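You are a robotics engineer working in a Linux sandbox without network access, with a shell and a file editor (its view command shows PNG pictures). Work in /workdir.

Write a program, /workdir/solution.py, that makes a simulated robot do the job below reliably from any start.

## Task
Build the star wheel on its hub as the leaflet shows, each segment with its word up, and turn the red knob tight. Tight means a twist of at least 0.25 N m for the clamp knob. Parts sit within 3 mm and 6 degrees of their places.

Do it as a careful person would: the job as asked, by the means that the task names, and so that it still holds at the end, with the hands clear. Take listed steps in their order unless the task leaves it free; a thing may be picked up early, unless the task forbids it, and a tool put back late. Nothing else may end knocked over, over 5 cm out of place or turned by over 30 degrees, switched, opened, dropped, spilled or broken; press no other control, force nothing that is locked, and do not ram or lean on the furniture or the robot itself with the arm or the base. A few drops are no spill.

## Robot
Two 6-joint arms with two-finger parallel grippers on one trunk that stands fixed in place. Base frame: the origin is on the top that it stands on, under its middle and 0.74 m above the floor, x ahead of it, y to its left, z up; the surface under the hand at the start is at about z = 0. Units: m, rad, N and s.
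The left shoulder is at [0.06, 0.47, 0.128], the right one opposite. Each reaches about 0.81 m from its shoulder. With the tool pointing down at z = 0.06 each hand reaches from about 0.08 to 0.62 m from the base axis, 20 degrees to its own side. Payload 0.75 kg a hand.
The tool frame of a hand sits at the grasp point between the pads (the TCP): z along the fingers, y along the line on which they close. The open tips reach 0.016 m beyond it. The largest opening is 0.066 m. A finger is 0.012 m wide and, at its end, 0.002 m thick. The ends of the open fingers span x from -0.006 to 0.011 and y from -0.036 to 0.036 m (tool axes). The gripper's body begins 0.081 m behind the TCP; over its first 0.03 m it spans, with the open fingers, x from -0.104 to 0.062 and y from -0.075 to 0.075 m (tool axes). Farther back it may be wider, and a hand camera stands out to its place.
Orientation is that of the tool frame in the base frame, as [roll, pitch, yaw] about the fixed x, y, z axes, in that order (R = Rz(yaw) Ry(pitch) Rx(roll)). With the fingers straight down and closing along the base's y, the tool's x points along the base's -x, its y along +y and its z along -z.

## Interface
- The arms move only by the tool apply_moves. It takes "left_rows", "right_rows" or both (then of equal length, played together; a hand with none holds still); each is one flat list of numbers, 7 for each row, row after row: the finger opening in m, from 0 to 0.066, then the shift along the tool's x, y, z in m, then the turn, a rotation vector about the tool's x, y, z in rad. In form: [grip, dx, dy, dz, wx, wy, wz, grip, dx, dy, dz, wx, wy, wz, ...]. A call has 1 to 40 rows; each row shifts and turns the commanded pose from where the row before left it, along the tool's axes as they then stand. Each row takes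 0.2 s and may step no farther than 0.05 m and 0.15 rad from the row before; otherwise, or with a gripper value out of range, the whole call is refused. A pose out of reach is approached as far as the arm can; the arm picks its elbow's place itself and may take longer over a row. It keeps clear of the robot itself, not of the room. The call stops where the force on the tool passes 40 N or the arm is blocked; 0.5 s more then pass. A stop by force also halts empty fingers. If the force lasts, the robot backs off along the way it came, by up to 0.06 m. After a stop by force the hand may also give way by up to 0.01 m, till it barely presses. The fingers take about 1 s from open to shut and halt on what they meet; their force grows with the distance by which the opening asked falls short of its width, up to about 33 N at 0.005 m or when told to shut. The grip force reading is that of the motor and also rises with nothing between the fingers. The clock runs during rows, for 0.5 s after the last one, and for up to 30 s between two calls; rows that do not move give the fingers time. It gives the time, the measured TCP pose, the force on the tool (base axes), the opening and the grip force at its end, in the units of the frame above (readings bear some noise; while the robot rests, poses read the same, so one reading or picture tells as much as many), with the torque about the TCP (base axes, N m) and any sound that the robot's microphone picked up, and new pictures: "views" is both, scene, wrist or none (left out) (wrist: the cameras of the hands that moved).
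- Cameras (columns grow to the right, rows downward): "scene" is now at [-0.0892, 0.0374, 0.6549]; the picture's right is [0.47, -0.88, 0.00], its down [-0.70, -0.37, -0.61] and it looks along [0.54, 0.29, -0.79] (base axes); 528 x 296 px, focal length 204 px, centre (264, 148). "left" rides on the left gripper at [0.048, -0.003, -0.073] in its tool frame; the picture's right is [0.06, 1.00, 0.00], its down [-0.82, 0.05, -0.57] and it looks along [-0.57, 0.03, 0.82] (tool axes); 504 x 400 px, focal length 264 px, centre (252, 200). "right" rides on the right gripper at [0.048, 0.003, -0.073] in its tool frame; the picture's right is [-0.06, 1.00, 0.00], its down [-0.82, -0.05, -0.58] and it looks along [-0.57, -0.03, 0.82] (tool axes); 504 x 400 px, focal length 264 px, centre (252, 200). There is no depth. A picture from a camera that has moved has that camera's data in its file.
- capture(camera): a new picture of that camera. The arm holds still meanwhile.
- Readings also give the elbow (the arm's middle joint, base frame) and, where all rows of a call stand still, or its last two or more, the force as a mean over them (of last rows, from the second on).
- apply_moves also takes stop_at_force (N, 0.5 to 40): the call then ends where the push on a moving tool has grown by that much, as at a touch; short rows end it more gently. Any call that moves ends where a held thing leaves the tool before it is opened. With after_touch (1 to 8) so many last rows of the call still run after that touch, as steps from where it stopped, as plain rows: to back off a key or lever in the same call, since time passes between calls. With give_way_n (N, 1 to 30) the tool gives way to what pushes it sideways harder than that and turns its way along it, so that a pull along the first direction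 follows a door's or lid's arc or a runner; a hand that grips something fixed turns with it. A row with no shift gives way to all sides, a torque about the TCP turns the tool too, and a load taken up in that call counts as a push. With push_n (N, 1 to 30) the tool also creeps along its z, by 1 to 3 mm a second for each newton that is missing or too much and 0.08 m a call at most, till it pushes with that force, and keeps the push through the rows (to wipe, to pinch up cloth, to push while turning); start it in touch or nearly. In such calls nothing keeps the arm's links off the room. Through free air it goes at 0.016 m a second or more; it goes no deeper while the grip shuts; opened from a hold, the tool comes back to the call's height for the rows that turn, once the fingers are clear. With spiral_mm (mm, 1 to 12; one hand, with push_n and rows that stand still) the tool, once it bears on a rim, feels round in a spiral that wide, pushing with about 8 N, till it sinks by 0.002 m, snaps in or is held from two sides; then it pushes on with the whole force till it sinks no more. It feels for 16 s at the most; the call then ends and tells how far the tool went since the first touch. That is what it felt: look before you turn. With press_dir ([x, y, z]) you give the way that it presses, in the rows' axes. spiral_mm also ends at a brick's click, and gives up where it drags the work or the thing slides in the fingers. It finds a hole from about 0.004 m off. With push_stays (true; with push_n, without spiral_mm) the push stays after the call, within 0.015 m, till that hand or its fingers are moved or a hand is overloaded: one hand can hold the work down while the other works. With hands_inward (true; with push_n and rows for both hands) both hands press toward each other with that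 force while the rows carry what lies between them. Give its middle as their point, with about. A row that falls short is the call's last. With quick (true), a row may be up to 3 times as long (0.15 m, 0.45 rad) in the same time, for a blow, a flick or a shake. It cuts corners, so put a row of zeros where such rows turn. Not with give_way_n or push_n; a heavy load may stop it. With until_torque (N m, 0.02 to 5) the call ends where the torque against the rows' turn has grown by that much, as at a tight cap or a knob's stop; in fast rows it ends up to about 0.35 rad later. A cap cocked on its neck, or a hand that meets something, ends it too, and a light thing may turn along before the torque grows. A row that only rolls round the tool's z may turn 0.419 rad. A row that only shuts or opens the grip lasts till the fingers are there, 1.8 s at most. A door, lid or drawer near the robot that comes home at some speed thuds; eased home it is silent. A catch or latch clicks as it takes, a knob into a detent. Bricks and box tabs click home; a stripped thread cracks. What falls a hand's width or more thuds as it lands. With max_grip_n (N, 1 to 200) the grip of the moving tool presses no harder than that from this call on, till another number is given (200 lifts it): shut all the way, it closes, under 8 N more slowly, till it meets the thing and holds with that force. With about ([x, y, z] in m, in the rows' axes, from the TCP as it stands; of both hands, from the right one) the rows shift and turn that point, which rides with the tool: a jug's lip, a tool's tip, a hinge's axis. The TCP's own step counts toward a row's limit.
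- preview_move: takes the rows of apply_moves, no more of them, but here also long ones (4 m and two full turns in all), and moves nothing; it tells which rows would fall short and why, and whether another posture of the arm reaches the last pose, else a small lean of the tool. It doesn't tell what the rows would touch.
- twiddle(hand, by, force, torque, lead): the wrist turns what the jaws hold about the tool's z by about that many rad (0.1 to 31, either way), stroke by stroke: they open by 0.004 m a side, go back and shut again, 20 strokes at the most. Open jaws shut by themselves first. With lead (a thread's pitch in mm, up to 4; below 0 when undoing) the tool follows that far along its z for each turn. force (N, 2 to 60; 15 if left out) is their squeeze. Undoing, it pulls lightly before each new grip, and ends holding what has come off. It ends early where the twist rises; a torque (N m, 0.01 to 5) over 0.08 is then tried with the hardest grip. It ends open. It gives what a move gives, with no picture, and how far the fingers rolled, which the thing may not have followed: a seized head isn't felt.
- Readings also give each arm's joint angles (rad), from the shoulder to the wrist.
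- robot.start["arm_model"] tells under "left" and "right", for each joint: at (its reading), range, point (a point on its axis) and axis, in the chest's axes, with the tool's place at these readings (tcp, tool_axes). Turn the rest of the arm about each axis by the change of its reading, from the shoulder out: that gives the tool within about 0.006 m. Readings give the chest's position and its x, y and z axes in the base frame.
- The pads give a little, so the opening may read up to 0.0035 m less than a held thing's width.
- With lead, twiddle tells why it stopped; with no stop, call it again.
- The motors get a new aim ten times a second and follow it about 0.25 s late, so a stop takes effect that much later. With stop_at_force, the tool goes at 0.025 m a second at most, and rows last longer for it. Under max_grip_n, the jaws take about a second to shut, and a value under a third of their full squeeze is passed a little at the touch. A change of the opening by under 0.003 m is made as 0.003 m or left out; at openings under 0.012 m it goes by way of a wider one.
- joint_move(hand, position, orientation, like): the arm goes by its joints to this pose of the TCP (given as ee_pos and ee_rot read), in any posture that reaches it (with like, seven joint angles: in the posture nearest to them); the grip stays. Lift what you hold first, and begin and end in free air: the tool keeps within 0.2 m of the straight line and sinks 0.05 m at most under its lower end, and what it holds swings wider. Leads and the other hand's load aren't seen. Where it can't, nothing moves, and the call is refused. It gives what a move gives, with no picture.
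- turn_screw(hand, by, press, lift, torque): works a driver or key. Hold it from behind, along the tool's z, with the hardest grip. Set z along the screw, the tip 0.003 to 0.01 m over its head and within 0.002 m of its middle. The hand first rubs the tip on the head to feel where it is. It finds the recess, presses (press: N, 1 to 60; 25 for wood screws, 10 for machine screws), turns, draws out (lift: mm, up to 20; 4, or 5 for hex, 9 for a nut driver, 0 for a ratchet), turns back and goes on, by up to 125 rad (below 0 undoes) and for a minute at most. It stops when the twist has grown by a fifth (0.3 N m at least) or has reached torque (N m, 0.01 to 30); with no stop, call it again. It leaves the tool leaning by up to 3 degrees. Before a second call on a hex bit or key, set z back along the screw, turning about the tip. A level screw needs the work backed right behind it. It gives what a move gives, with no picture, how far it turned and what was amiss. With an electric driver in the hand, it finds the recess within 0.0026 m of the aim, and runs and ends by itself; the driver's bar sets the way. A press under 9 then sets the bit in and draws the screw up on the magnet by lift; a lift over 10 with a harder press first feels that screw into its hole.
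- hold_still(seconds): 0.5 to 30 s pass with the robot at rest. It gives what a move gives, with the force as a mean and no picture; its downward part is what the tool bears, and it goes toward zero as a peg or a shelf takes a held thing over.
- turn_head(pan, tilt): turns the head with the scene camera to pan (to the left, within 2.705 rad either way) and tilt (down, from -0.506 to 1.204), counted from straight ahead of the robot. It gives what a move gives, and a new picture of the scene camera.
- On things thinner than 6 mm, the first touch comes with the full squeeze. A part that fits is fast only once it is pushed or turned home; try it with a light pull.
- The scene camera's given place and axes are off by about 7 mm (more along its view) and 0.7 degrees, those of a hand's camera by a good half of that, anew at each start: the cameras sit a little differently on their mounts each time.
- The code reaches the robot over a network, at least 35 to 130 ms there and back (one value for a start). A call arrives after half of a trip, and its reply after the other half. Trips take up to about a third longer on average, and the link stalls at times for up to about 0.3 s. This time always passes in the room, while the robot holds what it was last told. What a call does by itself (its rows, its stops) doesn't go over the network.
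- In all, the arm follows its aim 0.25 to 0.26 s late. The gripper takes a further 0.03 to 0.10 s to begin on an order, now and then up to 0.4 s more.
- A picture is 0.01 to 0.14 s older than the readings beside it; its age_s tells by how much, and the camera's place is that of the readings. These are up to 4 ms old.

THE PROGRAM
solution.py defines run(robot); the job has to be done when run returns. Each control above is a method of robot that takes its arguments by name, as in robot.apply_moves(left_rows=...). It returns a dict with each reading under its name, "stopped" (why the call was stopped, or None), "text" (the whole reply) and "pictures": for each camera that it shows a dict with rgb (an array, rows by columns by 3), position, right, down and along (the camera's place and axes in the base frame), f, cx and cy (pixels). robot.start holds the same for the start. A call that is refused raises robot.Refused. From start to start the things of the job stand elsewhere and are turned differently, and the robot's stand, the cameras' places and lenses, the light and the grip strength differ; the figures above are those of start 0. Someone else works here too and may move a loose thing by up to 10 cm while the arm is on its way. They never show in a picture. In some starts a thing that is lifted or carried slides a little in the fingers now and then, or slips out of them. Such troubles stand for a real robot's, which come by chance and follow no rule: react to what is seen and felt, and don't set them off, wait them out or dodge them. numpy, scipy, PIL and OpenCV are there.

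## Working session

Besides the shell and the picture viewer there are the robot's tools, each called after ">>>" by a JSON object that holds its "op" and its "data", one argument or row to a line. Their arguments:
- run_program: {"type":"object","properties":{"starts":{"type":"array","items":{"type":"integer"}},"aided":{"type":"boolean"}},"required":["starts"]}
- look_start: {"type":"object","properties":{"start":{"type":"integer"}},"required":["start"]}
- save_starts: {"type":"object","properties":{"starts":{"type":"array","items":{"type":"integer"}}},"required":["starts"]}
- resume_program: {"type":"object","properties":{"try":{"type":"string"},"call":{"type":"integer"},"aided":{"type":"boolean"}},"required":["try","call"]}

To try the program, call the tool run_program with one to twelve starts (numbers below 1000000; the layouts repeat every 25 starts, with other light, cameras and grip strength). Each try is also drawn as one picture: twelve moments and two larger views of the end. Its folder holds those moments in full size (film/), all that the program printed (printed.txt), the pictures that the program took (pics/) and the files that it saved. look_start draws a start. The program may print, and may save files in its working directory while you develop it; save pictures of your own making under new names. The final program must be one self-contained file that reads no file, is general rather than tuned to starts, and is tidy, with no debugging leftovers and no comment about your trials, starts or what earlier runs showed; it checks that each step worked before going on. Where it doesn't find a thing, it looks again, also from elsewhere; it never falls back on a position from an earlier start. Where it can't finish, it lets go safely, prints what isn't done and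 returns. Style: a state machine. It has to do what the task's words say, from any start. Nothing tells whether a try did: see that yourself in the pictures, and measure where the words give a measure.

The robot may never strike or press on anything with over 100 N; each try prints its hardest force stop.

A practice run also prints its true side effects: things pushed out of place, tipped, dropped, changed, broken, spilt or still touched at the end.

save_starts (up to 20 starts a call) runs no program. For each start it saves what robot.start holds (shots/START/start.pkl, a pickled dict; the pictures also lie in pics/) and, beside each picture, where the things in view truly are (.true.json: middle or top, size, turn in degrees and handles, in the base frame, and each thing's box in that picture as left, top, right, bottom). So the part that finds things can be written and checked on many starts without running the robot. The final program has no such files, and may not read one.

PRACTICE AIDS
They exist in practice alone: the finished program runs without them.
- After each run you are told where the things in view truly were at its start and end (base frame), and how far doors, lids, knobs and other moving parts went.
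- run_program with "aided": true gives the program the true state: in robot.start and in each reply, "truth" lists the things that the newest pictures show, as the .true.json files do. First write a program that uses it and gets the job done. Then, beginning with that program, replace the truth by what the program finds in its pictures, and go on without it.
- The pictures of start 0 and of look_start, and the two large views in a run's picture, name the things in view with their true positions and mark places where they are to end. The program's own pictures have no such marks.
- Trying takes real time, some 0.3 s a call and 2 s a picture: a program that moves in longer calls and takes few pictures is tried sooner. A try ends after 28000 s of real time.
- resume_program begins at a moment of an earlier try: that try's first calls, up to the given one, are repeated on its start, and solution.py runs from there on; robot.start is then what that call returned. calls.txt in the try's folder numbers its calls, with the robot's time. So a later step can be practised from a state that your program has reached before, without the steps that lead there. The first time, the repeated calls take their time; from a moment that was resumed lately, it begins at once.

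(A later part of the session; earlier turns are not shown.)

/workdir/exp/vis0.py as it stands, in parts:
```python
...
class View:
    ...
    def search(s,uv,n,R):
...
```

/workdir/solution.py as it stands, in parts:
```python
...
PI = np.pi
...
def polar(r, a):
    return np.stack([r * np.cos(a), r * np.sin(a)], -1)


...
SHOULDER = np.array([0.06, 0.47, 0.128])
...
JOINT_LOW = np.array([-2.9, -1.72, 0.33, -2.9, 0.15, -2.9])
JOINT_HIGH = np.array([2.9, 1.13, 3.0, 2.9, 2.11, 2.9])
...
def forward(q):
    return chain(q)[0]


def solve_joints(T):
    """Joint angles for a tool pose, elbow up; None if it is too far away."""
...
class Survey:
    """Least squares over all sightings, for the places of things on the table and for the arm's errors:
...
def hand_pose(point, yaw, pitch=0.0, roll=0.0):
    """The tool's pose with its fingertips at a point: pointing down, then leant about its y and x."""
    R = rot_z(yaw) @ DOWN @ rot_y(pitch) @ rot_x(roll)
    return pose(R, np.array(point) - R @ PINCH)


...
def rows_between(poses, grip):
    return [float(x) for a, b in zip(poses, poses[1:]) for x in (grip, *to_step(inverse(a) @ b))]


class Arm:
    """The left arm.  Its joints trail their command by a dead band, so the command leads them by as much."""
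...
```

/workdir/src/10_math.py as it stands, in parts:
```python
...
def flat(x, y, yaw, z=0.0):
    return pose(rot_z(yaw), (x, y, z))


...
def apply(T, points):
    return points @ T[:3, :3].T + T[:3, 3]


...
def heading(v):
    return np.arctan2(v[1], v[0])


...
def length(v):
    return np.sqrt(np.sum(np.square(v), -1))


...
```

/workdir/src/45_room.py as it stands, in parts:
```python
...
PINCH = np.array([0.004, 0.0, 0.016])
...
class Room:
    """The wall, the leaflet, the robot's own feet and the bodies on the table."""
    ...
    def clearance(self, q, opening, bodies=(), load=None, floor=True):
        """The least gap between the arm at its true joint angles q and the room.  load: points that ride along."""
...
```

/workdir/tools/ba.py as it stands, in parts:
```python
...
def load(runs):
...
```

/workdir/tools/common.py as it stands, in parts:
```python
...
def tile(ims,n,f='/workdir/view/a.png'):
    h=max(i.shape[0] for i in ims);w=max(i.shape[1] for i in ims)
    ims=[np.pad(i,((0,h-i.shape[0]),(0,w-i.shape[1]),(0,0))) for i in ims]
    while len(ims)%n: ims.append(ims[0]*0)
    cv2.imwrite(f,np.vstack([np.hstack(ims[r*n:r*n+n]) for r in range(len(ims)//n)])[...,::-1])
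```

```bash
cd /workdir && cat src/60_bench.py src/70_hand.py src/95_debug.py exp/e6.py tools/common.py
```

```text
# ---------------------------------------------------------------- what is on the bench

IDENTITY = np.eye(4)
NEEDED = {"hub": 1, "green": 3, "spacer": 3, "white": 3, "knob": 1}
SPOT_HEIGHT = {"hub": 0.025, "green": 0.01, "spacer": 0.018, "white": 0.01, "knob": 0.03}


def spread(shift, turn):
    return np.diag(np.square(np.r_[np.broadcast_to(shift, 3), np.broadcast_to(turn, 3)]))


def slot_pose(slot, z):
    return flat(0, 0, slot * 2 * PI / 3, z)


class Thing:
    """A loose thing.  It is measured once the hand camera has fitted it at its present place."""

    def __init__(self, kind, index):
        self.kind, self.index, self.measured = kind, index, False


class Bench:
    """The loose things, and the parts that sit on the hub."""

    def __init__(self, survey):
        self.survey, self.things, self.seated = survey, [], []

    def of_kind(self, kind):
        return [thing for thing in self.things if thing.kind == kind]

    def place(self, thing):
        return self.survey.places[thing.index]

    def centre(self, thing):
        return middle(thing.kind, self.place(thing))

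    def add(self, kind, T):
        self.things.append(Thing(kind, self.survey.add_place(T)))
        return self.things[-1]

    def renew(self, thing, T=None):
        """Starts a new place for a thing that may have moved."""
        thing.index = self.survey.add_place(self.place(thing) if T is None else T)

    def members(self, thing):
        parts = [(kind, slot_pose(slot, SEAT[kind])) for kind, slot in self.seated] if thing.kind == "hub" else []
        return [(thing.kind, IDENTITY)] + parts

    def bodies(self, skip=None):
        return [(kind, self.place(thing) @ T) for thing in self.things if thing is not skip
                for kind, T in self.members(thing)]

    def visible_share(self, view, members, T, others):
        """How much of some bodies, at the world pose T, a view shows."""
        to_camera = inverse(view.camera)
        shown = view.visible_edges(members, to_camera @ T, [(kind, to_camera @ B) for kind, B in others])[0]
        return len(shown) / max(len(view.visible_edges(members, to_camera @ T, framed=False)[0]), 1)

    def observe(self, view, thing, extra=(), least=0.3):
        """Measures a thing in a hand picture.  True: done.  False: it isn't there.  None: the picture can't tell."""
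        view.camera = self.survey.tool(view.joints) @ self.survey.mount()
        members, others = self.members(thing), self.bodies(thing) + list(extra)
        if length(self.centre(thing) - view.camera[:3, 3]) > 0.36:
            return None
        if self.visible_share(view, members, self.place(thing), others) < (least if thing.measured else 0.7):
            return None
        others = [(kind, inverse(view.camera) @ B) for kind, B in others]
        if thing.measured and self.refit(view, thing, others):
            return True
        old = thing.index
        self.renew(thing, self.hunt(view, thing))
        if self.refit(view, thing, others, 60):
            thing.measured = True
            return True
        thing.index = old
        return False

    def hunt(self, view, thing):
        """The best match near a thing's place, at any turn."""
        members, centre, offset = self.members(thing), self.centre(thing), np.array(MIDDLE[thing.kind]) * (-1, -1, 0)
        period = 2 * PI if len(members) > 1 else PERIOD[thing.kind]
        found = view.sweep(members, [flat(*centre[:2], yaw) @ pose(p=offset) for yaw in np.arange(0, period, PI / 30)],
                           0.036, 0.003)[1]
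        turns = [found @ pose(p=-offset) @ flat(0, 0, a) @ pose(p=offset) for a in np.linspace(-0.08, 0.08, 7)]
        return view.sweep(members, turns, 0.004, 0.001)[1]

    def refit(self, view, thing, others, hits=30):
        guess, doubt = self.survey.predict(view.joints, thing.index)
        known = np.minimum(np.sqrt(np.diag(doubt)), [0.004] * 3 + [0.05] * 3) / np.sqrt(np.diag(doubt))
        loose = doubt * np.outer(known, known) + spread((0.002, 0.002, 0.0005), (0.003, 0.003, 0.04))
        fit = view.fit(self.members(thing), guess, loose, others, 7)
        if fit.share < 0.68 or fit.hits < hits:
            return False
        miss = to_step(inverse(guess) @ fit.measured)
        if miss @ np.linalg.solve(np.eye(6) + fit.information @ doubt, fit.information) @ miss > 30:
            found = view.camera @ fit.T
            self.renew(thing, flat(*found[:2, 3], heading(found[:, 0])))
        self.survey.add_sighting(view.joints, thing.index, fit)
        self.survey.solve()
        return True


# ---------------------------------------------------------------- going places, looking and gripping

class Grip:
    """A way to take a thing: the tool's pose in the thing's frame, and the jaws' opening before and after."""

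    def __init__(self, tool, width, opening, cost):
        self.tool, self.width, self.opening, self.cost = tool, width, opening, cost


def grips(kind, for_fitting):
    """The grips of a kind of thing, the best first.  Those for fitting leave room for the rest of the wheel."""
    if kind == "spacer":
        pinches = [((0.0325, 0, 0.018), a, 0.027, 0.042, 0) for a in (PI / 2, -PI / 2)]
    elif kind == "knob":
        pinches = [(np.r_[polar(-PINCH[0], a), 0.023], a, 0.038, 0.056, 0) for a in (np.arange(6) + 0.5) * PI / 3]
    elif kind == "hub":
        pinches = [((0, 0, 0.058), a, 0.016, 0.028, 0) for a in np.arange(12) * PI / 6]
    else:
        tooth, opening = (0.033, 0.05) if kind == "green" else (0.05, OPEN)
        wing = 0.016 if kind == "green" else 0.024
        pinches = [((0.0608, 0, z), a, tooth, opening, cost + 0.3 * (a == 0))
                   for a in (PI, 0) for z, cost in ((0.004, 0), (0.007, 0.5))[:1 if for_fitting else 2]]
        pinches += [(rot_z(side * PI / 3) @ (0.0608, -side * (0.001 + wing / 2), z), side * PI / 3 + a, wing, wing + 0.016, cost)
                    for side in (1, -1) for a in (0, PI) for z, cost in ((0.004, 0.3), (0.007, 0.7)) if not for_fitting]
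    pitches = (0, 10, -10, 20, -20) + (() if for_fitting else (30, -30, 40, -40, 50, -50))
    found = []
    for (point, yaw, width, opening, cost), pitch, roll in itertools.product(pinches, np.radians(pitches), (0, 0.1, -0.1, 0.2, -0.2)):
        tool = hand_pose(np.array(point) + 0.003 * abs(np.sin(pitch)) * UP, yaw, pitch, roll)
        tips = apply(tool, finger_points(opening))
        if min(solid.distance(tips).min() for solid in SOLIDS[kind]) > 0.0025:
            found.append(Grip(tool, width, opening, cost + abs(pitch) + 4 * abs(roll)))
    return sorted(found, key=lambda grip: grip.cost)


class Hand:
    """The left hand in the room, with what it holds."""
    AIMS = ((0, -0.47, 0.0), (0, -0.3, 0.05), (0.5, -0.47, 0.15), (-0.5, -0.47, 0.15), (0, 0.1, 0.2), (0, 0.4, 0.3))

    def __init__(self, arm, bench, room):
        self.arm, self.bench, self.room, self.survey = arm, bench, room, arm.survey
        self.kind = self.load = None

    def carried(self, T):
        return [] if self.kind is None else [(self.kind, T @ self.load)]

    def gap(self, q, bodies=None, opening=None, floor=True):
        bodies = self.bench.bodies() if bodies is None else bodies
        load = None if self.kind is None else apply(self.load, body_points(self.kind))
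        return self.room.clearance(q + self.survey.joint_errors(q), opening or self.arm.width, bodies, load, floor)

    def fits(self, T, margin, **options):
        q = self.survey.joints(T)
        return q is not None and self.gap(q, **options) > margin

    def straight(self, start, goal, step=0.015):
        """Joint angles along a straight move of the tool; None if some are out of reach."""
        turn, shift = rot_vector(start[:3, :3].T @ goal[:3, :3]), goal[:3, 3] - start[:3, 3]
        n = int(max(length(shift) / step, length(turn) / 0.1)) + 1
        path = [self.survey.joints(pose(start[:3, :3] @ rot_matrix(t * turn), start[:3, 3] + t * shift))
                for t in np.arange(1, n + 1) / n]
        return None if any(q is None for q in path) else path

    def shift(self, goal, step=0.015, **options):
        """A straight move.  Returns why it stopped short, or None."""
        path = self.straight(self.arm.tool, goal, step)
        if path is None:
            raise Trouble("a place is out of reach")
        return self.arm.follow(path, **options)

    def detours(self, q):
        """Ways out into the open from the joint angles q."""
        T = self.survey.tool(q)
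        lifted = [self.survey.joints(moved(T, dz=dz)) for dz in (0.1, 0.05, 0.02) if T[2, 3] + dz < 0.25]
        lifted = [p for p in lifted if p is not None][:1]
        home = np.array([np.clip(q[0], 0.3, 0.9), -0.15, 1.75, 0, 1.55, q[5]])
        return [[q], [q] + lifted, [q, home], [q] + lifted + [home]]

    def route(self, goal):
        start, bodies = self.arm.q, self.bench.bodies()
        ends = [min(0.02, self.gap(q, bodies) - 0.003) for q in (start, goal)]
        routes = [np.array(a + b[::-1]) for a in self.detours(start) for b in self.detours(goal)]
        for route in sorted(routes, key=lambda r: length(np.diff(r, axis=0) * (2, 2, 2, 1, 1, 0.5)).sum()):
            steps = np.vstack([line(a, b, int(np.abs((b - a) * (2, 2, 2, 1, 1, 0.7)).max() / 0.06) + 1)
                               for a, b in zip(route, route[1:])])
            near = [np.abs(steps - q).max(1) for q in (start, goal)]
            margins = np.minimum(0.02, np.minimum(ends[0] + 0.03 * near[0], ends[1] + 0.03 * near[1]))
            if all(self.gap(q, bodies) > margin for q, margin in zip(steps[1:], margins[1:])):
                return list(route[1:])
        return None

    def go(self, T):
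        goal = self.survey.joints(T)
        route = None if goal is None else self.route(goal)
        if route is None:
            raise Trouble("no free way to a place")
        stop = self.arm.follow(route, 0.7 if self.kind else 1.0)
        if stop:
            raise Trouble(f"a move ended early: {stop}")

    def viewpoint(self, members, T, like, others):
        """A tool pose, turned much like the given one, from which the hand camera sees some bodies well."""
        view, mount = View(self.arm.robot.start["pictures"]["left"]), self.survey.mount()
        self.arm.mask_fingers(view)
        target, nearest = middle(members[0][0], T @ members[0][1]), 0.11 + EXTENT[members[0][0]]
        choices = sorted(itertools.product((0, 0.4, -0.4, 0.9, -0.9, 1.6, -1.6, 2.4, -2.4), (0, 0.25, -0.25, 0.5, -0.5, -0.8),
                                           (0, 0.035, 0.07, 0.11), self.AIMS),
                         key=lambda c: 0.5 * abs(c[0]) + abs(c[1]) + 4 * c[2] + c[3][2])
        best = (np.inf, None)
        for turn, pitch, farther, (u, v, cost) in choices:
            cost += 0.5 * abs(turn) + abs(pitch) + 4 * farther
            if cost > best[0] - 0.1:
                break
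            R = rot_z(turn) @ like[:3, :3] @ rot_y(pitch)
            sight = mount[:3, :3] @ (u, v, 1) / length((u, v, 1))
            tool = pose(R, target - R @ (mount[:3, 3] + sight * (nearest + farther)))
            if self.fits(tool, 0.022):
                view.camera = tool @ mount
                cost += 3 * (1 - self.bench.visible_share(view, members, T, others + self.carried(tool)))
                best = min(best, (cost, tool), key=lambda choice: choice[0])
        if best[1] is None:
            raise Trouble("no place to look from")
        return best[1]

    def look_at(self, thing, like):
        """Goes to look at a thing, and measures it.  Returns whether it was found, and the picture."""
        self.go(self.viewpoint(self.bench.members(thing), self.bench.place(thing), like, self.bench.bodies(thing)))
        view = self.arm.look()
        return self.bench.observe(view, thing, self.carried(self.arm.tool)), view

    def measure_load(self, view):
        """Measures how the held part sits between the fingers.  Returns whether it was seen there."""
        mount, members = self.survey.mount(), [(self.kind, IDENTITY)]
        pinch = pose(p=PINCH)
        doubt = adjoint(inverse(self.load) @ pinch)
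        doubt = doubt @ spread((0.002, 0.001, 0.002), (0.04, 0.06, 0.03)) @ doubt.T
        slips = [(0, 0, 0)] + list(itertools.product((0, 0.005, -0.005), (0, 0.005), (0, 0.15, -0.15, 0.3, -0.3, 0.5, -0.5)))[1:]
        best = None
        for dx, dz, pitch in slips:
            guess = inverse(mount) @ pinch @ pose(rot_y(pitch), (dx, 0, dz)) @ inverse(pinch) @ self.load
            fit = view.fit(members, guess, doubt)
            if best is None or fit.hits * fit.share > best.hits * best.share:
                best = fit
            if best.share > 0.85:
                break
        if best.share < 0.6:
            return False
        self.load = mount @ best.T
        self.last_fit = best
        return True


import pickle, time
np.set_printoptions(precision=4, suppress=True, linewidth=200)
LOG = []
class Logged:
    def __init__(s, robot): s._r = robot; s.start = robot.start; s.Refused = robot.Refused; LOG.append(('start', {}, robot.start))
    def __getattr__(s, name):
        f = getattr(s._r, name)
        def g(**kw):
            r = f(**kw); LOG.append((name, kw, r)); return r
        return g
def kind_of(n):
    for k,v in(('green star','green'),('white star','white'),('spacer','spacer'),('wheel hub','hub'),('clamp','knob')):
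        if k in n: return v
def truepose(t):
    k=kind_of(t['name']);y=np.radians(t['yaw']-(0 if k=='knob' else 90));off={'green':.0411,'white':.0411,'spacer':.0306}.get(k,0)
    return flat(t['centre'][0]-off*np.cos(y),t['centre'][1]-off*np.sin(y),y,t['foot_top_z'][0])
def extra(r): return [l for l in r['text'].split('\n') if not l.startswith(('clock','left_','right_','chest','head','left joints allow','right joints allow','taken','stops so'))]
def note(a,tag):
    r=a.reply;print(f"  {tag} t={r['clock']} tip={apply(a.tool,PINCH).round(4)} F={r['left_force']} Tq={r['left_ft_torque']} w={r['left_width']} gf={r['left_grip_force']}",*extra(r))
def truth(kind,near):
    for n,kw,r in LOG[::-1]:
        c=[t for t in r.get('truth',[]) if kind_of(t['name'])==kind]
        if c:
            t=min(c,key=lambda t:length(np.array(t['centre'])-near));return t['centre'],t['yaw'],t['tilt'],t['foot_top_z']
def setup(robot):
    S=Survey();a=Arm(robot,S);B=Bench(S)
    v=View(robot.start['pictures']['scene']);P=Plan(v,0);w=P.wall();room=Room(w,P.leaflet(w));H=Hand(a,B,room)
    for t in robot.start['truth']:
        if kind_of(t['name']): B.add(kind_of(t['name']),truepose(t))
    hub=B.of_kind('hub')[0]
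    order=sorted(B.things,key=lambda t:(t.kind!='green',-B.centre(t)[1]));n=0
    for t in order+[hub]*3:
        if t.measured and t is not hub: continue
        az=heading(B.centre(t)-SHOULDER)+[0,1.3,-1.3][n%3];n+=1
        ok,view=H.look_at(t,hand_pose((0,0,0),az,[0,.25][n%2]))
        res=[(o.kind,B.observe(view,o)) for o in B.things if o is not t]
        print('look',t.kind,ok,[r for r in res if r[1] is not None],np.sqrt(np.diag(S.covariance)[12:15]).round(4))
    print((S.errors*1000).reshape(3,6).round(1))
    return S,a,B,H,hub
def pick(S,a,B,H,t,G):
    ok,view=H.look_at(t,B.place(t)@G.tool);print('inspect',t.kind,ok,B.centre(t),truth(t.kind,B.centre(t)))
    a.grip=G.opening
    top=SOLIDS[t.kind][-1].z1;up=top-apply(G.tool,PINCH)[2]
    H.go(moved(B.place(t)@G.tool,dz=up+.03));H.shift(moved(B.place(t)@G.tool,dz=up+.006),.008)
    print(' hover',B.observe(a.look(),t,least=.1),B.centre(t))
    T=B.place(t)@G.tool
    a.settle(moved(T,dz=up+.004),within=.001);H.shift(T,.004);a.settle(T,within=.0012,tries=3);note(a,'down')
    a.set_grip(0.0);note(a,'shut')
    H.kind=t.kind;H.load=inverse(G.tool);B.things.remove(t)
    print(' miss at grip',(a.miss(T,PINCH)*1000).round(1))
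    H.shift(moved(a.tool,dz=.05),.01);note(a,'lift')
    ok=H.measure_load(a.look());print(' held',ok,H.last_fit.hits,H.last_fit.share,(to_step(G.tool@H.load)*1000).round(1))
def insert(S,a,B,H,hub,kind,slot):
    def target(z): return B.place(hub)@slot_pose(slot,z)@inverse(H.load)
    ok,view=H.look_at(hub,target(.1));H.measure_load(view);print('hub',ok,B.centre(hub),truth('hub',B.centre(hub)))
    H.go(target(.115));H.shift(target(PIN_TOP+.006),.008)
    old=H.load;view=a.look();H.measure_load(view);print(' held',H.last_fit.hits,round(H.last_fit.share,2),(to_step(inverse(old)@H.load)*1000).round(1))
    pt=apply(H.load,np.array([.032,0,0]));height=lambda:apply(a.tool,pt)[2]
    a.settle(target(PIN_TOP+.003),pt)
    for i in range(25):
        m=a.miss(target(height()-.0013),pt);a.nudge(a.correction(m,pt));print('   z',round(height()*1000,1),(a.miss(target(height()),pt)*1000).round(1),a.force)
        if height()<PIN_TOP-.009: break
    else: raise Trouble('no entry')
    zs=SEAT[kind]+(.012 if kind=='spacer' else .001)
    while height()>zs+.002:
        z0=height();stop=H.shift(target(max(zs,z0-.018)),.004,stop_at_force=14);note(a,f'slide {height():.4f} {(a.miss(target(height()),pt)*1000).round(1)}')
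        if stop or height()>z0-.001: break
    old=H.load;H.measure_load(a.look());print(' held',H.last_fit.hits,round(H.last_fit.share,2),(to_step(inverse(old)@H.load)*1000).round(1))
    a.set_grip(min(OPEN,a.width+(.008 if kind=='spacer' else .014)));note(a,'open');H.kind=None
    H.shift(moved(a.tool,dz=.12-height()),.015);a.grip=OPEN
    B.seated.append((kind,slot));B.renew(hub)
    ok,view=H.look_at(hub,a.tool);print('after',ok,B.centre(hub),truth('hub',B.centre(hub)),truth(kind,middle(kind,B.place(hub)@slot_pose(slot,SEAT[kind]))))
def run(robot):
    robot=Logged(robot)
    try:
        S,a,B,H,hub=setup(robot)
        for kind in('green','spacer','white'):
            for n in range(3):
                t=min(B.of_kind(kind),key=lambda t:length(B.centre(t)-B.centre(hub)))
                free=[s for s in range(3) if (kind,s) not in B.seated]
                for G in grips(kind,True):
                    ok=all(H.fits(moved(B.place(t)@G.tool,dz=z),.005,bodies=B.bodies(t),opening=G.opening,floor=False) for z in(0,.05))
                    sl=[s for s in free if all(H.fits(B.place(hub)@slot_pose(s,z)@G.tool,.01,bodies=[],opening=G.opening,floor=False) for z in(SEAT[kind],.115))]
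                    if ok and sl: break
                print('=====',kind,n,G.cost,sl)
                pick(S,a,B,H,t,G);insert(S,a,B,H,hub,kind,sl[0])
    finally:
        pickle.dump(LOG,open('log.pkl','wb'))
import glob,pickle,json,sys,time,os
def _load(parts):
    for f in sorted(glob.glob('/workdir/src/*.py')):
        if int(os.path.basename(f)[:2])<=parts: exec(compile(open(f).read(),f,'exec'),globals())
_load(int(os.environ.get('UPTO',89)))
np.set_printoptions(precision=4,suppress=True,linewidth=200)
def kind_of(n):
    for k,v in(('green star','green'),('white star','white'),('spacer','spacer'),('wheel hub','hub'),('clamp','knob')):
        if k in n: return v
def truepose(t):
    k=kind_of(t['name']);y=np.radians(t['yaw']-(0 if k=='knob' else 90));off={'green':.0411,'white':.0411,'spacer':.0306}.get(k,0)
    return flat(t['centre'][0]-off*np.cos(y),t['centre'][1]-off*np.sin(y),y,t['foot_top_z'][0])
def readT(r): return pose(Rotation.from_euler('xyz',r['left_ee_rot']).as_matrix(),r['left_ee_pos'])
def loadlog(run): return pickle.load(open(sorted(glob.glob(f'/workdir/runs/{run}*'))[0]+'/log.pkl','rb'))
def big(v,z=2): return cv2.resize(v.rgb.astype(np.uint8),None,fx=z,fy=z,interpolation=cv2.INTER_CUBIC)
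def dots(o,uv,z=2,col=(255,0,255)):
    for p in uv: cv2.circle(o,tuple(np.round(((p+.5)*z-.5)*8).astype(int)),8,col,-1,cv2.LINE_AA,3)
def tile(ims,n,f='/workdir/view/a.png'):
    h=max(i.shape[0] for i in ims);w=max(i.shape[1] for i in ims)
    ims=[np.pad(i,((0,h-i.shape[0]),(0,w-i.shape[1]),(0,0))) for i in ims]
    while len(ims)%n: ims.append(ims[0]*0)
    cv2.imwrite(f,np.vstack([np.hstack(ims[r*n:r*n+n]) for r in range(len(ims)//n)])[...,::-1])
```

View /workdir/start0/pics/000_scene.png

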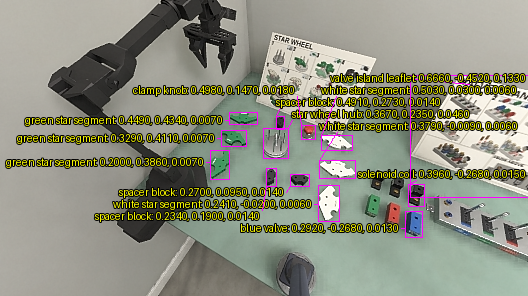

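```bash
cd /workdir && ls runs | tail -5 && ls runs/009* && tail -60 runs/009*/printed.txt; cat exp/e5.py; cat tools/t13.py; cat tools/t12.py; cat tools/mont.py
```

```text
006_start0
007_start0
007_start3
008_start3
009_start0
calls.txt
film
film.png
log.pkl
pics
printed.txt
solution.py
 held True 80 0.9876543209876543 [-1.8  0.   0.5  2.9 -1.3  2.6]
hub True [0.3672 0.2382 0.03  ] ([0.367, 0.235, 0.046], -53.0, 0, [0.0, 0.092])
 held 76 0.94 [ 0.2 -0.   0.  -1.7 -3.   1.5]
   z 85.1 [-0.2  0.6 -0.   1.5  3.1  1.2] [-0.7  1.5 -1.2]
   z 85.2 [-0.   0.1  0.  -1.1  2.8  1.3] [ 0.1  0.8 -0.5]
   z 83.9 [-0.6  0.3 -0.  -0.6  2.7 -0.1] [-0.7 -0.2 -0.4]
   z 81.3 [ 1.2 -0.3  0.  -1.3 -0.8 -0.1] [ 0.9 -0.3  0.2]
   z 79.7 [-0.4 -0.6  0.  -0.5  0.7 -2.9] [-0.5  0.9 -0.5]
   z 79.6 [-0.9  0.3  0.   1.9  4.3 -0.4] [-0.6  1.1  2.1]
   z 77.3 [ 0.2  0.5  0.  -1.8 -3.8  2.2] [ 0.   1.2 -0.6]
   z 75.2 [ 0.8 -0.3  0.  -4.2 -5.2 -1. ] [ 0.  -1.3  0.7]
   z 74.5 [ 0.5 -0.3  0.  -3.6 -4.2 -0.7] [0.1 0.2 0.4]
   z 71.7 [ 0.7 -0.4  0.  -3.1 -3.2 -0.7] [ 1.  -0.5  1. ]
  slide 0.0543 [-0.1 -0.3  0.  -2.9  0.4 -0.4] t=76.0 tip=[0.3595 0.3004 0.0573] F=[0.1, -1.6, 0.8] Tq=[0.03, 0.07, -0.01] w=0.0347 gf=33.1
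  slide 0.0367 [-0.2  0.2  0.   3.4  7.6  1.8] t=77.6 tip=[0.3596 0.3    0.0394] F=[0.6, -0.9, 0.6] Tq=[0.06, 0.06, 0.03] w=0.0347 gf=33.4
  slide 0.0231 [ 0.6 -0.6 -0.   1.7 -2.3 -2. ] t=79.0 tip=[0.3587 0.3007 0.026 ] F=[-0.6, -0.9, 0.1] Tq=[0.01, 0.02, -0.03] w=0.0347 gf=33.1
 held 63 0.78 [ 0.1 -0.2 -0.1 -4.3 -1.2  0.7]
  open t=80.3 tip=[0.359  0.301  0.0258] F=[0.2, -0.8, 1.3] Tq=[-0.02, 0.06, 0.04] w=0.0487 gf=0.0
after True [0.3668 0.2389 0.03  ] ([0.367, 0.236, 0.046], -53.0, 0, [0.0, 0.092]) ([0.361, 0.277, 0.029], -173.0, 0, [0.022, 0.036])
===== green 1 0.0 [1]
inspect green True [0.4481 0.4372 0.007 ] ([0.449, 0.434, 0.007], 112.0, 0, [0.0, 0.014])
 hover True [0.448  0.4372 0.007 ]
  down t=91.6 tip=[0.4669 0.4445 0.0046] F=[1.3, -0.4, 1.3] Tq=[-0.01, 0.05, -0.04] w=0.0497 gf=0.0
  shut t=92.6 tip=[0.466  0.4444 0.0037] F=[1.0, 1.1, 2.3] Tq=[-0.07, -0.01, -0.04] w=0.0349 gf=32.7
 miss at grip [ 0.4  0.2  0.3  1.3  2.9 -0.8]
  lift t=94.4 tip=[0.4652 0.4437 0.0531] F=[0.2, 0.8, -2.7] Tq=[0.03, -0.06, -0.02] w=0.0349 gf=33.0
 held True 80 0.975609756097561 [-1.6 -0.1 -0.  -0.5 -5.5  3.5]
hub True [0.3672 0.2387 0.03  ] ([0.367, 0.236, 0.046], -53.0, 0, [0.0, 0.092])
 held 77 0.92 [  0.7   0.4  -1.7   6.6 -18.6  -7.6]
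   z 85.3 [-0.3  0.3  0.   0.7  5.2  2.4] [-2.2  1.6  0.1]
   z 84.2 [ 0.3  0.8  0.  -0.1  0.8  2. ] [-0.3  1.9 -0.1]
   z 82.8 [-0.3 -0.5  0.  -1.8 -4.5 -4.1] [-0.5  0.2  0.4]
   z 80.0 [ 0.2 -0.9  0.  -2.2 -5.  -3.8] [-0.2 -1.   1.2]
   z 78.2 [-0.1 -0.6  0.  -6.  -3.1  0.3] [-0.5  0.2  0. ]
   z 76.1 [ 0.  -0.5  0.  -4.3 -1.9  3.6] [ 0.1 -0.8  0.9]
   z 73.9 [ 0.3  0.4  0.   1.  -1.   4. ] [ 1.8 -0.6  1.6]
   z 73.4 [-0.3 -0.1  0.   2.9  0.5  1. ] [ 0.2 -0.7  0.8]
   z 71.7 [-0.7  0.4  0.   3.6  0.9  1.1] [-0.3 -0.5  0.5]
  slide 0.0540 [ 0.9 -1.2  0.   6.1  7.   2.1] t=120.6 tip=[0.3172 0.2025 0.058 ] F=[1.0, -1.1, 1.3] Tq=[-0.03, 0.02, -0.04] w=0.0336 gf=33.0
  slide 0.0346 [ 0.6 -0.5  0.  -3.8 -3.4  3.1] t=122.2 tip=[0.3175 0.2018 0.0387] F=[0.3, 0.4, 1.1] Tq=[0.07, 0.06, -0.01] w=0.0336 gf=33.0
  slide 0.0230 [ 0.2 -0.7  0.  -5.5 -1.9 -4. ] t=123.3 tip=[0.318  0.2018 0.0271] F=[0.2, -1.2, 0.9] Tq=[-0.02, 0.09, -0.02] w=0.0336 gf=33.2
 held 61 0.73 [ 0.  -0.  -0.4 -2.1 -9.2  0.5]
  open t=124.7 tip=[0.3175 0.2019 0.0257] F=[-1.4, 0.4, 1.3] Tq=[0.04, -0.04, 0.05] w=0.0476 gf=0.2
after True [0.3666 0.2393 0.03  ] ([0.366, 0.236, 0.046], -54.0, 0, [0.0, 0.092]) ([0.333, 0.211, 0.029], -52.0, 0, [0.022, 0.036])
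===== green 2 0.17453292519943295 [2]
inspect green True [0.1993 0.3878 0.007 ] ([0.2, 0.386, 0.007], -172.0, 0, [0.0, 0.014])
Traceback (most recent call last):
  File "solution.py", line 1116, in run
    pick(S,a,B,H,t,G);insert(S,a,B,H,hub,kind,sl[0])
    ~~~~^^^^^^^^^^^^^
  File "solution.py", line 1074, in pick
    H.go(moved(B.place(t)@G.tool,dz=up+.03));H.shift(moved(B.place(t)@G.tool,dz=up+.006),.008)
    ~~~~^^^^^^^^^^^^^^^^^^^^^^^^^^^^^^^^^^^^
  File "solution.py", line 977, in go
    raise Trouble(f"a move ended early: {stop}")
<run_path>.Trouble: a move ended early: out of reach
def run(robot):
    robot=Logged(robot);a=Arm(robot,Survey());rng=np.random.default_rng(0);S=a.survey
    pt=np.array([.035,0,.016])
    for i in range(24):
        T=pose(rot_z(rng.uniform(-2.2,1))@DOWN,[rng.uniform(.3,.45),rng.uniform(.12,.33),.2])
        a.follow([S.joints(T)]);e0=a.miss(T,pt)
        T=moved(T,dz=-.04);a.follow([S.joints(moved(T,dz=.02)),S.joints(T)],pace=.3);o=[]
        e1=a.miss(T,pt)
        for k in range(7):
            e=a.miss(T,pt);o.append(length(e[:2])*1000)
            if i%2: a.nudge(a.correction(e,pt))
            else: a.nudge(np.linalg.solve(jacobian(a.q,apply(forward(a.q),pt)),e))
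        o2=[]
        for k in range(8):
            T=moved(T,dz=-.001);a.nudge(a.correction(a.miss(T,pt),pt));e=a.miss(T,pt);o2.append(length(e[:2])*1000)
        print(i%2,(e0*1000).round(1),(e1*1000).round(1),np.round(o,1),np.round(o2,1),(e*1000).round(1),(a.bias*1000).round())
    pickle.dump(LOG,open('log.pkl','wb'))
from common import *
S=Survey()
def grips(kind):
    if kind in('green','white'): base=[((.0608,0,.004),a,.05 if kind=='green' else .066) for a in(0,PI)]
    if kind=='spacer': base=[((.0325,0,.018),a,.042) for a in(PI/2,-PI/2)]
    if kind=='knob': base=[((0,0,.023),a,.055) for a in np.arange(6)*PI/3+PI/2]
    for c,a,o in base:
        for p in np.radians([0,10,-10,20,-20,30,-30,40,-40,50,-50]):
            for r in np.radians([0,7,-7,14,-14]):
                yield abs(p)+3*abs(r),hand_pose(c,a,p,r),o,(round(np.degrees(a)),round(np.degrees(p)),round(np.degrees(r)))
for i in range(25):
    s=pickle.load(open(f'shots/{i}/start.pkl','rb'));v=View(s['pictures']['scene'])
    t=[x for x in json.load(open(f'shots/{i}/pics/000_scene.true.json'))['things'] if kind_of(x['name'])]
    P=Plan(v,0);w=flat(.35,.64 if i==13 else .59,0);lf=P.leaflet(w);room=Room(w,lf)
    B=[(kind_of(x['name']),truepose(x)) for x in t];o=''
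    for j,(k,T) in enumerate(B):
        if k=='hub': o+=f' hub r{length(T[:2,3]-SHOULDER[:2]):.2f} d{room.distance(T[None,:3,3]+(0,0,.021))[0]:.3f}';continue
        oth=[b for n,b in enumerate(B) if n!=j and ['green','spacer','white','knob','hub'].index(b[0])>=['green','spacer','white','knob','hub'].index(k)]
        res=None
        for c,G,op,nm in sorted(grips(k),key=lambda g:g[0]):
            qs=[S.joints(moved(T@G,dz=z)) for z in(0,.05)]
            if all(q is not None and room.clearance(q,op,oth,floor=False)>.008 for q in qs): res=nm;break
        if res is None or res[1] or res[2]: o+=f' {k}({middle(k,T)[0]:.2f},{middle(k,T)[1]:.2f},y{np.degrees(heading(T[:,0])):.0f}):{res and res[1:]}'
    print(i,o)
from common import *
ims=[];stat={}
for i in range(30):
    s=pickle.load(open(f'shots/{i}/start.pkl','rb'));v=View(s['pictures']['scene'])
    t=[x for x in json.load(open(f'shots/{i}/pics/000_scene.true.json'))['things']]
    P=Plan(v,0);w=P.wall();lf=P.leaflet(w)
    o=np.full(P.valid.shape+(3,),0,np.uint8);o[P.valid]=(90,90,140);o[P.mat]=(120,160,130)
    for k,c in(('hub',(150,150,255)),('white',(255,255,255)),('green',(0,255,0)),('knob',(255,0,0)),('spacer',(30,30,30))): o[P.masks[k]&P.valid]=c
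    px=lambda p:(int((p[1]+.25)/.003),int((p[0]+.06)/.003))
    cv2.line(o,px(apply(w,np.array([-.3,0,0]))),px(apply(w,np.array([.3,0,0]))),(255,0,255))
    if lf is not None: cv2.line(o,px(apply(lf,np.array([0,-.21,0]))),px(apply(lf,np.array([0,.21,0]))),(255,0,255))
    def allowed(xy):
        p=np.dstack([xy,0*xy[...,0]]);l=apply(inverse(lf),p)
        return (apply(inverse(w),p)[...,1]<0)&(l[...,0]<-.003)&(length(xy-SHOULDER[:2])>.115)&(xy[...,0]>.03)&(length(xy)>.07)
    line_=''
    for k in MIDDLE:
        tr=[np.array(x['centre'][:2]) for x in t if kind_of(x['name'])==k]
        sp=Plan(v,{'hub':.025,'knob':.03,'spacer':.018}.get(k,.01)).spots(k,allowed);hit=0
        for sc,p in sp:
            d=min([length(p-c) for c in tr]+[1]);ok=d<.03;hit+=ok
            cv2.circle(o,px(p),4,(255,255,0) if ok else (255,0,255),1)
            stat.setdefault((k,ok),[]).append((sc,d,p[1]))
        if hit!=(1 if k in('hub','knob') else 3): line_+=f' {k}:{hit}'
    print(i,w[1,3].round(3),heading(w[:,0]).round(3),lf[:2,3].round(3),heading(lf[:,0]).round(3),line_)
    ims.append(o[::-1,::-1])
tile(ims,6)
for k,v in sorted(stat.items()):
    v=np.array(v);print(k,len(v),np.percentile(v[:,0],[0,10,50,100]).round(2),v[:,1].max().round(3),np.sort(v[v[:,2]>-.09,0])[::-1][:6].round(2) if not k[1] else '')
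"usage: mont.py run first last [ncols] : pictures of the log"
from common import *
L=loadlog(sys.argv[1]);P=[(i,c,p) for i,(n,kw,r) in enumerate(L) for c,p in r.get('pictures',{}).items()]
sel=P[int(sys.argv[2]):(int(sys.argv[3]) or None)];ims=[]
for i,c,p in sel:
    im=p['rgb'][:400,:504].copy();cv2.putText(im,f'{i} {c}',(5,18),0,.55,(255,0,255),2);ims.append(im)
tile(ims,int(sys.argv[4]) if len(sys.argv)>4 else 4);print(len(P))
```

```bash
cd /workdir && cat > exp/e7.py <<'EOF'
def run(robot):
    S=Survey();a=Arm(robot,S);rng=np.random.default_rng(1);out=[]
    T0=forward(a.q)
    while len(out)<900:
        az=rng.uniform(-1.6,.5);r=rng.uniform(.08,.27)
        p=np.r_[SHOULDER[:2]+polar(r,az),rng.choice([.004,.03,.06,.1,.16])]
        T=hand_pose(p,rng.uniform(-PI,PI),rng.choice([0,0,rng.uniform(-.7,.7)]),rng.choice([0,0,rng.uniform(-.2,.2)]))
        q=solve_joints(T)
        if q is None or not np.all((q>JOINT_LOW)&(q<JOINT_HIGH)): continue
        path=[a.q]+[a.q+(q-a.q)*t for t in (.33,.66,1)]
        g=rng.choice([.066,.035])
        try: r=robot.preview_move(left_rows=rows_between([forward(x) for x in path],g))
        except robot.Refused as e: print('ref',e);continue
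        if len(out)<12: print({k:v for k,v in r.items() if k!='pictures'})
        out.append((q,g,r['text']))
    pickle.dump(out,open('prev.pkl','wb'))
EOF
cat src/[1-7]*.py src/95_debug.py exp/e7.py > solution.py
```

```text
(no output)
```

>>> {"op": "run_program", "data": {
  "starts": [0]
}}

```text
start 0: the program ran to its end; ended at 57 s after 900 calls; force stops 0; side effects: none; picture: runs/010_start0/film.png
truly, at the start (base frame, m): star wheel hub middle [0.367, 0.235, 0.046], turned -53.0 degrees; green star segment middle [0.2, 0.386, 0.007], turned -172.0 degrees; spacer block middle [0.27, 0.095, 0.014], turned 113.0 degrees; white star segment middle [0.241, -0.02, 0.006], turned 11.0 degrees; green star segment middle [0.329, 0.411, 0.007], turned -95.0 degrees; spacer block middle [0.491, 0.273, 0.014], turned 17.0 degrees; white star segment middle [0.379, -0.009, 0.006], turned 100.0 degrees; green star segment middle [0.449, 0.434, 0.007], turned 112.0 degrees; spacer block middle [0.234, 0.19, 0.014], turned -166.0 degrees; white star segment middle [0.503, 0.03, 0.006], turned -89.0 degrees; clamp knob middle [0.498, 0.147, 0.018], turned 88.0 degrees; solenoid coil middle [0.396, -0.268, 0.015], turned -90.0 degrees; valve island leaflet middle [0.666, -0.452, 0.133], turned -90.0 degrees; blue valve middle [0.292, -0.268, 0.013], turned -90.0 degrees; fittings block middle [0.432, -0.698, 0.01], turned -90.0 degrees; pressure gauge middle [0.46, -0.733, 0.039], turned -90.0 degrees
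truly, at the end (base frame, m): star wheel hub middle [0.367, 0.235, 0.046], turned -53.0 degrees; green star segment middle [0.2, 0.386, 0.007], turned -172.0 degrees; spacer block middle [0.27, 0.095, 0.014], turned 113.0 degrees; white star segment middle [0.241, -0.02, 0.006], turned 11.0 degrees; green star segment middle [0.329, 0.411, 0.007], turned -95.0 degrees; spacer block middle [0.491, 0.273, 0.014], turned 17.0 degrees; white star segment middle [0.379, -0.009, 0.006], turned 100.0 degrees; green star segment middle [0.449, 0.434, 0.007], turned 112.0 degrees; spacer block middle [0.234, 0.19, 0.014], turned -166.0 degrees; white star segment middle [0.503, 0.03, 0.006], turned -89.0 degrees; clamp knob middle [0.498, 0.147, 0.018], turned 88.0 degrees; solenoid coil middle [0.396, -0.268, 0.015], turned -90.0 degrees; valve island leaflet middle [0.666, -0.452, 0.133], turned -90.0 degrees; blue valve middle [0.292, -0.268, 0.013], turned -90.0 degrees; fittings block middle [0.432, -0.698, 0.01], turned -90.0 degrees; pressure gauge middle [0.46, -0.733, 0.039], turned -90.0 degrees
{'stopped': None, 'text': 'every row is in reach', 'every row is in reach': ''}
{'stopped': None, 'text': 'every row is in reach', 'every row is in reach': ''}
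{'stopped': None, 'text': 'every row is in reach', 'every row is in reach': ''}
{'stopped': None, 'text': 'every row is in reach', 'every row is in reach': ''}
{'stopped': None, 'text': 'every row is in reach', 'every row is in reach': ''}
{'stopped': None, 'text': 'every row is in reach', 'every row is in reach': ''}
{'stopped': None, 'text': 'every row is in reach', 'every row is in reach': ''}
{'stopped': None, 'text': 'every row is in reach', 'every row is in reach': ''}
{'stopped': None, 'text': 'every row is in reach', 'every row is in reach': ''}
{'stopped': None, 'text': 'every row is in reach', 'every row is in reach': ''}
{'stopped': None, 'text': 'every row is in reach', 'every row is in reach': ''}
{'stopped': None, 'text': "left hand would fall short: row 3 (row 3: the arm would meet the robot's body; short by 0.072 m and 0.401 rad; no clear posture reaches the last pose from here)", 'left hand would fall short': "row 3 (row 3: the arm would meet the robot's body; short by 0.072 m and 0.401 rad; no clear posture reaches the last pose from here)"}
```

```bash
cd /workdir && cat > tools/t14.py <<'EOF'
from common import *
import re,collections
D=pickle.load(open('runs/010_start0/prev.pkl','rb'))
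print(collections.Counter(re.sub(r'[\d.]+','#',t) for q,g,t in D).most_common(12))
room=Room(flat(.35,5,0),None)
rows=[]
for q,g,t in D:
    T=forward(q);bad="body" in t
    if not bad and 'every' not in t: continue
    m=re.search(r'short by ([\d.]+) m',t)
    c=room.clearance(q,g,floor=False)
    tip=apply(T,PINCH)
    rows.append((bad,c,length(tip[:2]-SHOULDER[:2]),tip[2],g,float(m.group(1)) if m else 0,*q))
R=np.array(rows)
print(len(R),R[:,0].sum())
for lo in np.arange(-.05,.08,.01):
    s=(R[:,1]>=lo)&(R[:,1]<lo+.01);print(round(lo,2),s.sum(),R[s,0].sum())
b=R[R[:,0]>0];print(b[np.argsort(-b[:,1])][:30])
EOF
python3 tools/t14.py
```

```text
[('every row is in reach', 699), ("left hand would fall short: row # (row #: the arm would meet the robot's body; short by # m and # rad; no clear posture reaches the last pose from here)", 153), ("left hand would fall short: row # (row #: the arm would meet the robot's body; short by # m and # rad; no clear posture reaches the last pose from here; it does with the tool turned by [#, #, #] rad about the base axes)", 20), ("left hand would fall short: row # (row #: the arm would meet the robot's body; short by # m and # rad; no clear posture reaches the last pose from here; it does with the tool turned by [-#, #, -#] rad about the base axes)", 8), ("left hand would fall short: row # (row #: the arm would meet the robot's body; short by # m and # rad; no clear posture reaches the last pose from here; it does with the tool turned by [-#, #, #] rad about the base axes)", 7), ("left hand would fall short: row # (row #: the arm would meet the robot's body; short by # m and # rad; no clear posture reaches the last pose from here; it does with the tool turned by [#, #, -#] rad about the base axes)", 6), ("left hand would fall short: row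 # (row #: the arm would meet the robot's body; short by # m and # rad; no clear posture reaches the last pose from here; it does with the tool turned by [#, -#, #] rad about the base axes)", 5), ("left hand would fall short: row # (row #: the arm would meet the robot's body; short by # m and # rad; another posture of the arm reaches the last pose)", 2)]
900 201.0
-0.05 8 8.0
-0.04 11 11.0
-0.03 36 34.0
-0.02 55 49.0
-0.01 46 33.0
0.0 62 32.0
0.01 53 14.0
0.02 64 10.0
0.03 64 6.0
0.04 65 0.0
0.05 48 0.0
0.06 67 0.0
0.07 71 0.0
[[ 1.      0.0366  0.146   0.06    0.035   0.011   0.5038 -0.4147  2.5578  0.265   1.2586 -2.4505]
 [ 1.      0.0337  0.1702  0.03    0.035   0.011  -0.2681 -0.5417  2.7304  0.1882  0.8253  0.6563]
 [ 1.      0.0333  0.1652  0.03    0.035   0.011   1.3517 -0.2522  2.6344 -0.5058  1.0902 -0.674 ]
 [ 1.      0.0332  0.1622  0.03    0.035   0.005   0.2847 -0.3764  2.6156  0.1763  1.021  -2.4282]
 [ 1.      0.0311  0.1321  0.06    0.035   0.006  -0.1277 -0.5348  2.6056  0.1241  1.2074 -0.9064]
 [ 1.      0.0308  0.1622  0.03    0.035   0.009   0.784  -0.4725  2.6723  0.0851  0.9229 -1.1764]
 [ 1.      0.0298  0.1633  0.03    0.035   0.005   1.4323 -0.5421  2.7225  0.121   0.8614  0.7685]
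 [ 1.      0.0296  0.1652  0.004   0.035   0.009   0.7004 -0.2366  2.6146 -0.0933  0.9184 -1.9625]
 [ 1.      0.0285  0.1919  0.03    0.035   0.004   1.2218 -0.5287  2.8544 -0.8324  0.794   1.8338]
 [ 1.      0.0243  0.2029  0.004   0.035   0.026   2.1969 -0.1177  2.717  -0.8616  0.8751 -0.6146]
 [ 1.      0.0235  0.1788  0.03    0.035   0.019  -0.969  -0.4637  2.7423  0.5152  0.8855  1.3477]
 [ 1.      0.0224  0.1735  0.004   0.066   0.009   0.5429 -0.3347  2.6852 -0.      0.7911 -2.2112]
 [ 1.      0.0215  0.1362  0.06    0.035   0.02    0.7788 -0.4629  2.5942 -0.251   1.2421 -0.8664]
 [ 1.      0.0213  0.1717  0.03    0.066   0.017   0.7842 -0.545   2.7252  0.0418  0.8184  1.3337]
 [ 1.      0.0206  0.1237  0.06    0.035   0.032   1.4778 -0.3436  2.574  -0.3232  1.374   2.637 ]
 [ 1.      0.0203  0.1677  0.004   0.066   0.004  -0.0324 -0.3657  2.7096 -0.052   0.7642  0.8495]
 [ 1.      0.0195  0.1263  0.06    0.035   0.03    1.835  -0.3099  2.6055 -0.423   1.3922  2.774 ]
 [ 1.      0.0194  0.1633  0.03    0.066   0.009   1.5897 -0.4505  2.6565 -0.      0.9356 -1.2549]
 [ 1.      0.0175  0.1355  0.06    0.035   0.019  -0.2816 -0.5185  2.5908 -0.0178  1.2093  1.4593]
 [ 1.      0.0165  0.1613  0.004   0.035   0.03    0.6208 -0.4463  2.7696 -0.0121  0.7361  1.6783]
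 [ 1.      0.0154  0.1452  0.06    0.035   0.014   1.0493 -0.6251  2.6445 -0.      1.1222 -2.1331]
 [ 1.      0.0154  0.1618  0.004   0.066   0.025   1.613  -0.3598  2.7048 -0.      0.7965 -0.8002]
 [ 1.      0.0152  0.1686  0.004   0.066   0.008   0.9856 -0.3424  2.6913 -0.      0.7927  1.4519]
 [ 1.      0.0152  0.1263  0.06    0.035   0.021   1.5649 -0.6877  2.6759 -0.      1.1534 -0.4547]
 [ 1.      0.0147  0.1384  0.06    0.035   0.015  -0.1208 -0.6596  2.6622 -0.      1.139  -2.3237]
 [ 1.      0.0128  0.1348  0.03    0.066   0.027   0.3535 -0.3957  2.635   0.0845  1.0859 -1.225 ]
 [ 1.      0.0125  0.1401  0.03    0.035   0.037   1.353  -0.5695  2.7297 -0.      0.9814 -2.1852]
 [ 1.      0.0113  0.1365  0.06    0.035   0.008  -0.5616 -0.7644  2.718   0.1426  1.0833 -0.9218]
 [ 1.      0.0108  0.1596  0.004   0.035   0.025   0.4201 -0.3925  2.7293 -0.      0.8049  2.4522]
 [ 1.      0.0107  0.1504  0.004   0.066   0.017   1.2988 -0.4041  2.7375 -0.      0.8081  0.5932]]
```

```bash
cd /workdir && cat > tools/t15.py <<'EOF'
from common import *
from scipy.optimize import minimize
D=pickle.load(open('runs/010_start0/prev.pkl','rb'))
Ts=np.array([forward(q) for q,g,t in D]);y=np.array(['body' in t for q,g,t in D]);G=np.array([g for q,g,t in D]);Q=np.array([q for q,g,t in D])
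def feat(p):
    # points: tool balls vs vertical segment at shoulder
    h=p[0];out=[]
    def d(pt,r):
        w=Ts[:,:3,:3]@pt if np.ndim(pt)==1 else np.einsum('nij,nj->ni',Ts[:,:3,:3],pt)
        w=w+Ts[:,:3,3]
        return np.hypot(length(w[:,:2]-SHOULDER[:2]),np.maximum(w[:,2]-h,0))-r
    out.append(d(np.array([0,0,p[1]]),p[2]))
    out+= [d(np.array([0,s*p[3],p[4]]),p[5]) for s in(1,-1)]
    out.append(d(np.array([p[6],0,p[7]]),p[8]))
    out.append(d(np.array([p[9],0,p[10]]),p[11]))
    out+= [d(np.column_stack([0*G,s*G/2,0*G+p[12]]),p[13]) for s in(1,-1)]
    return np.array(out)
def loss(p,s):
    f=feat(p).min(0);return np.logaddexp(0,np.where(y,f,-f)/s).sum()
p=np.array([.1,-.1,.13,.05,-.1,.12,-.08,-.12,.11,.05,-.08,.11,0,.11])
for s in(.01,.005,.003,.002):
    p=minimize(loss,p,args=(s,),method='Powell').x
    F=feat(p);f=F.min(0);print(s,p.round(3),((f<0)!=y).sum(),np.bincount(F.argmin(0)[y]),np.sort(f[y])[-5:],np.sort(f[~y])[:5])
im=np.full((700,1400,3),255,np.uint8)
for T,b,g in zip(Ts,y,G):
    tip=apply(T,PINCH);r=length(tip[:2]-SHOULDER[:2]);az=heading(tip-SHOULDER)
    if T[2,2]>-.995: continue
    a=(heading(T[:,0])-az+PI)%(2*PI)
    cv2.circle(im,(int(a/2/PI*1400),int(700-(r-.08)*3500)),3+int(tip[2]*60),(255,0,0) if b else (0,150,0),2 if g>.05 else 1)
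for r in np.arange(.1,.27,.02): cv2.putText(im,f'{r:.2f}',(0,int(700-(r-.08)*3500)),0,.5,(0,0,0))
tile([im],1)
EOF
python3 tools/t15.py
```

```text
0.01 [  0.039 -14.965  10.212  -0.034  -0.05    0.146   2.397   2.426  -2.009   0.054  -0.073   0.108  -4.187   0.11 ] 23 [  0 104  95   0   2] [0.0079 0.0079 0.0083 0.0307 0.033 ] [-0.0074 -0.0054 -0.0045 -0.0031 -0.002 ]
0.005 [  0.038 -14.965  10.212  -0.033  -0.053   0.15    2.397   2.426 -13.513   0.06   -0.07    0.105  -4.187   0.11 ] 26 [  0 104  95   0   2] [0.0051 0.0057 0.0069 0.0303 0.0322] [-0.0076 -0.0073 -0.0068 -0.0049 -0.004 ]
0.003 [  0.038 -14.965  10.212  -0.031  -0.055   0.151   2.397   2.426 -13.513   0.061  -0.065   0.103  -4.187   0.11 ] 25 [  0 104  95   0   2] [0.0045 0.006  0.0067 0.0301 0.0315] [-0.0079 -0.0075 -0.0075 -0.0051 -0.0049]
0.002 [  0.039 -14.965  10.212  -0.031  -0.056   0.152   2.397   2.426 -13.513   0.062  -0.062   0.102  -4.187   0.11 ] 24 [  0 104  94   0   3] [0.0044 0.0064 0.0068 0.03   0.0311] [-0.0082 -0.0074 -0.0073 -0.0051 -0.005 ]
```

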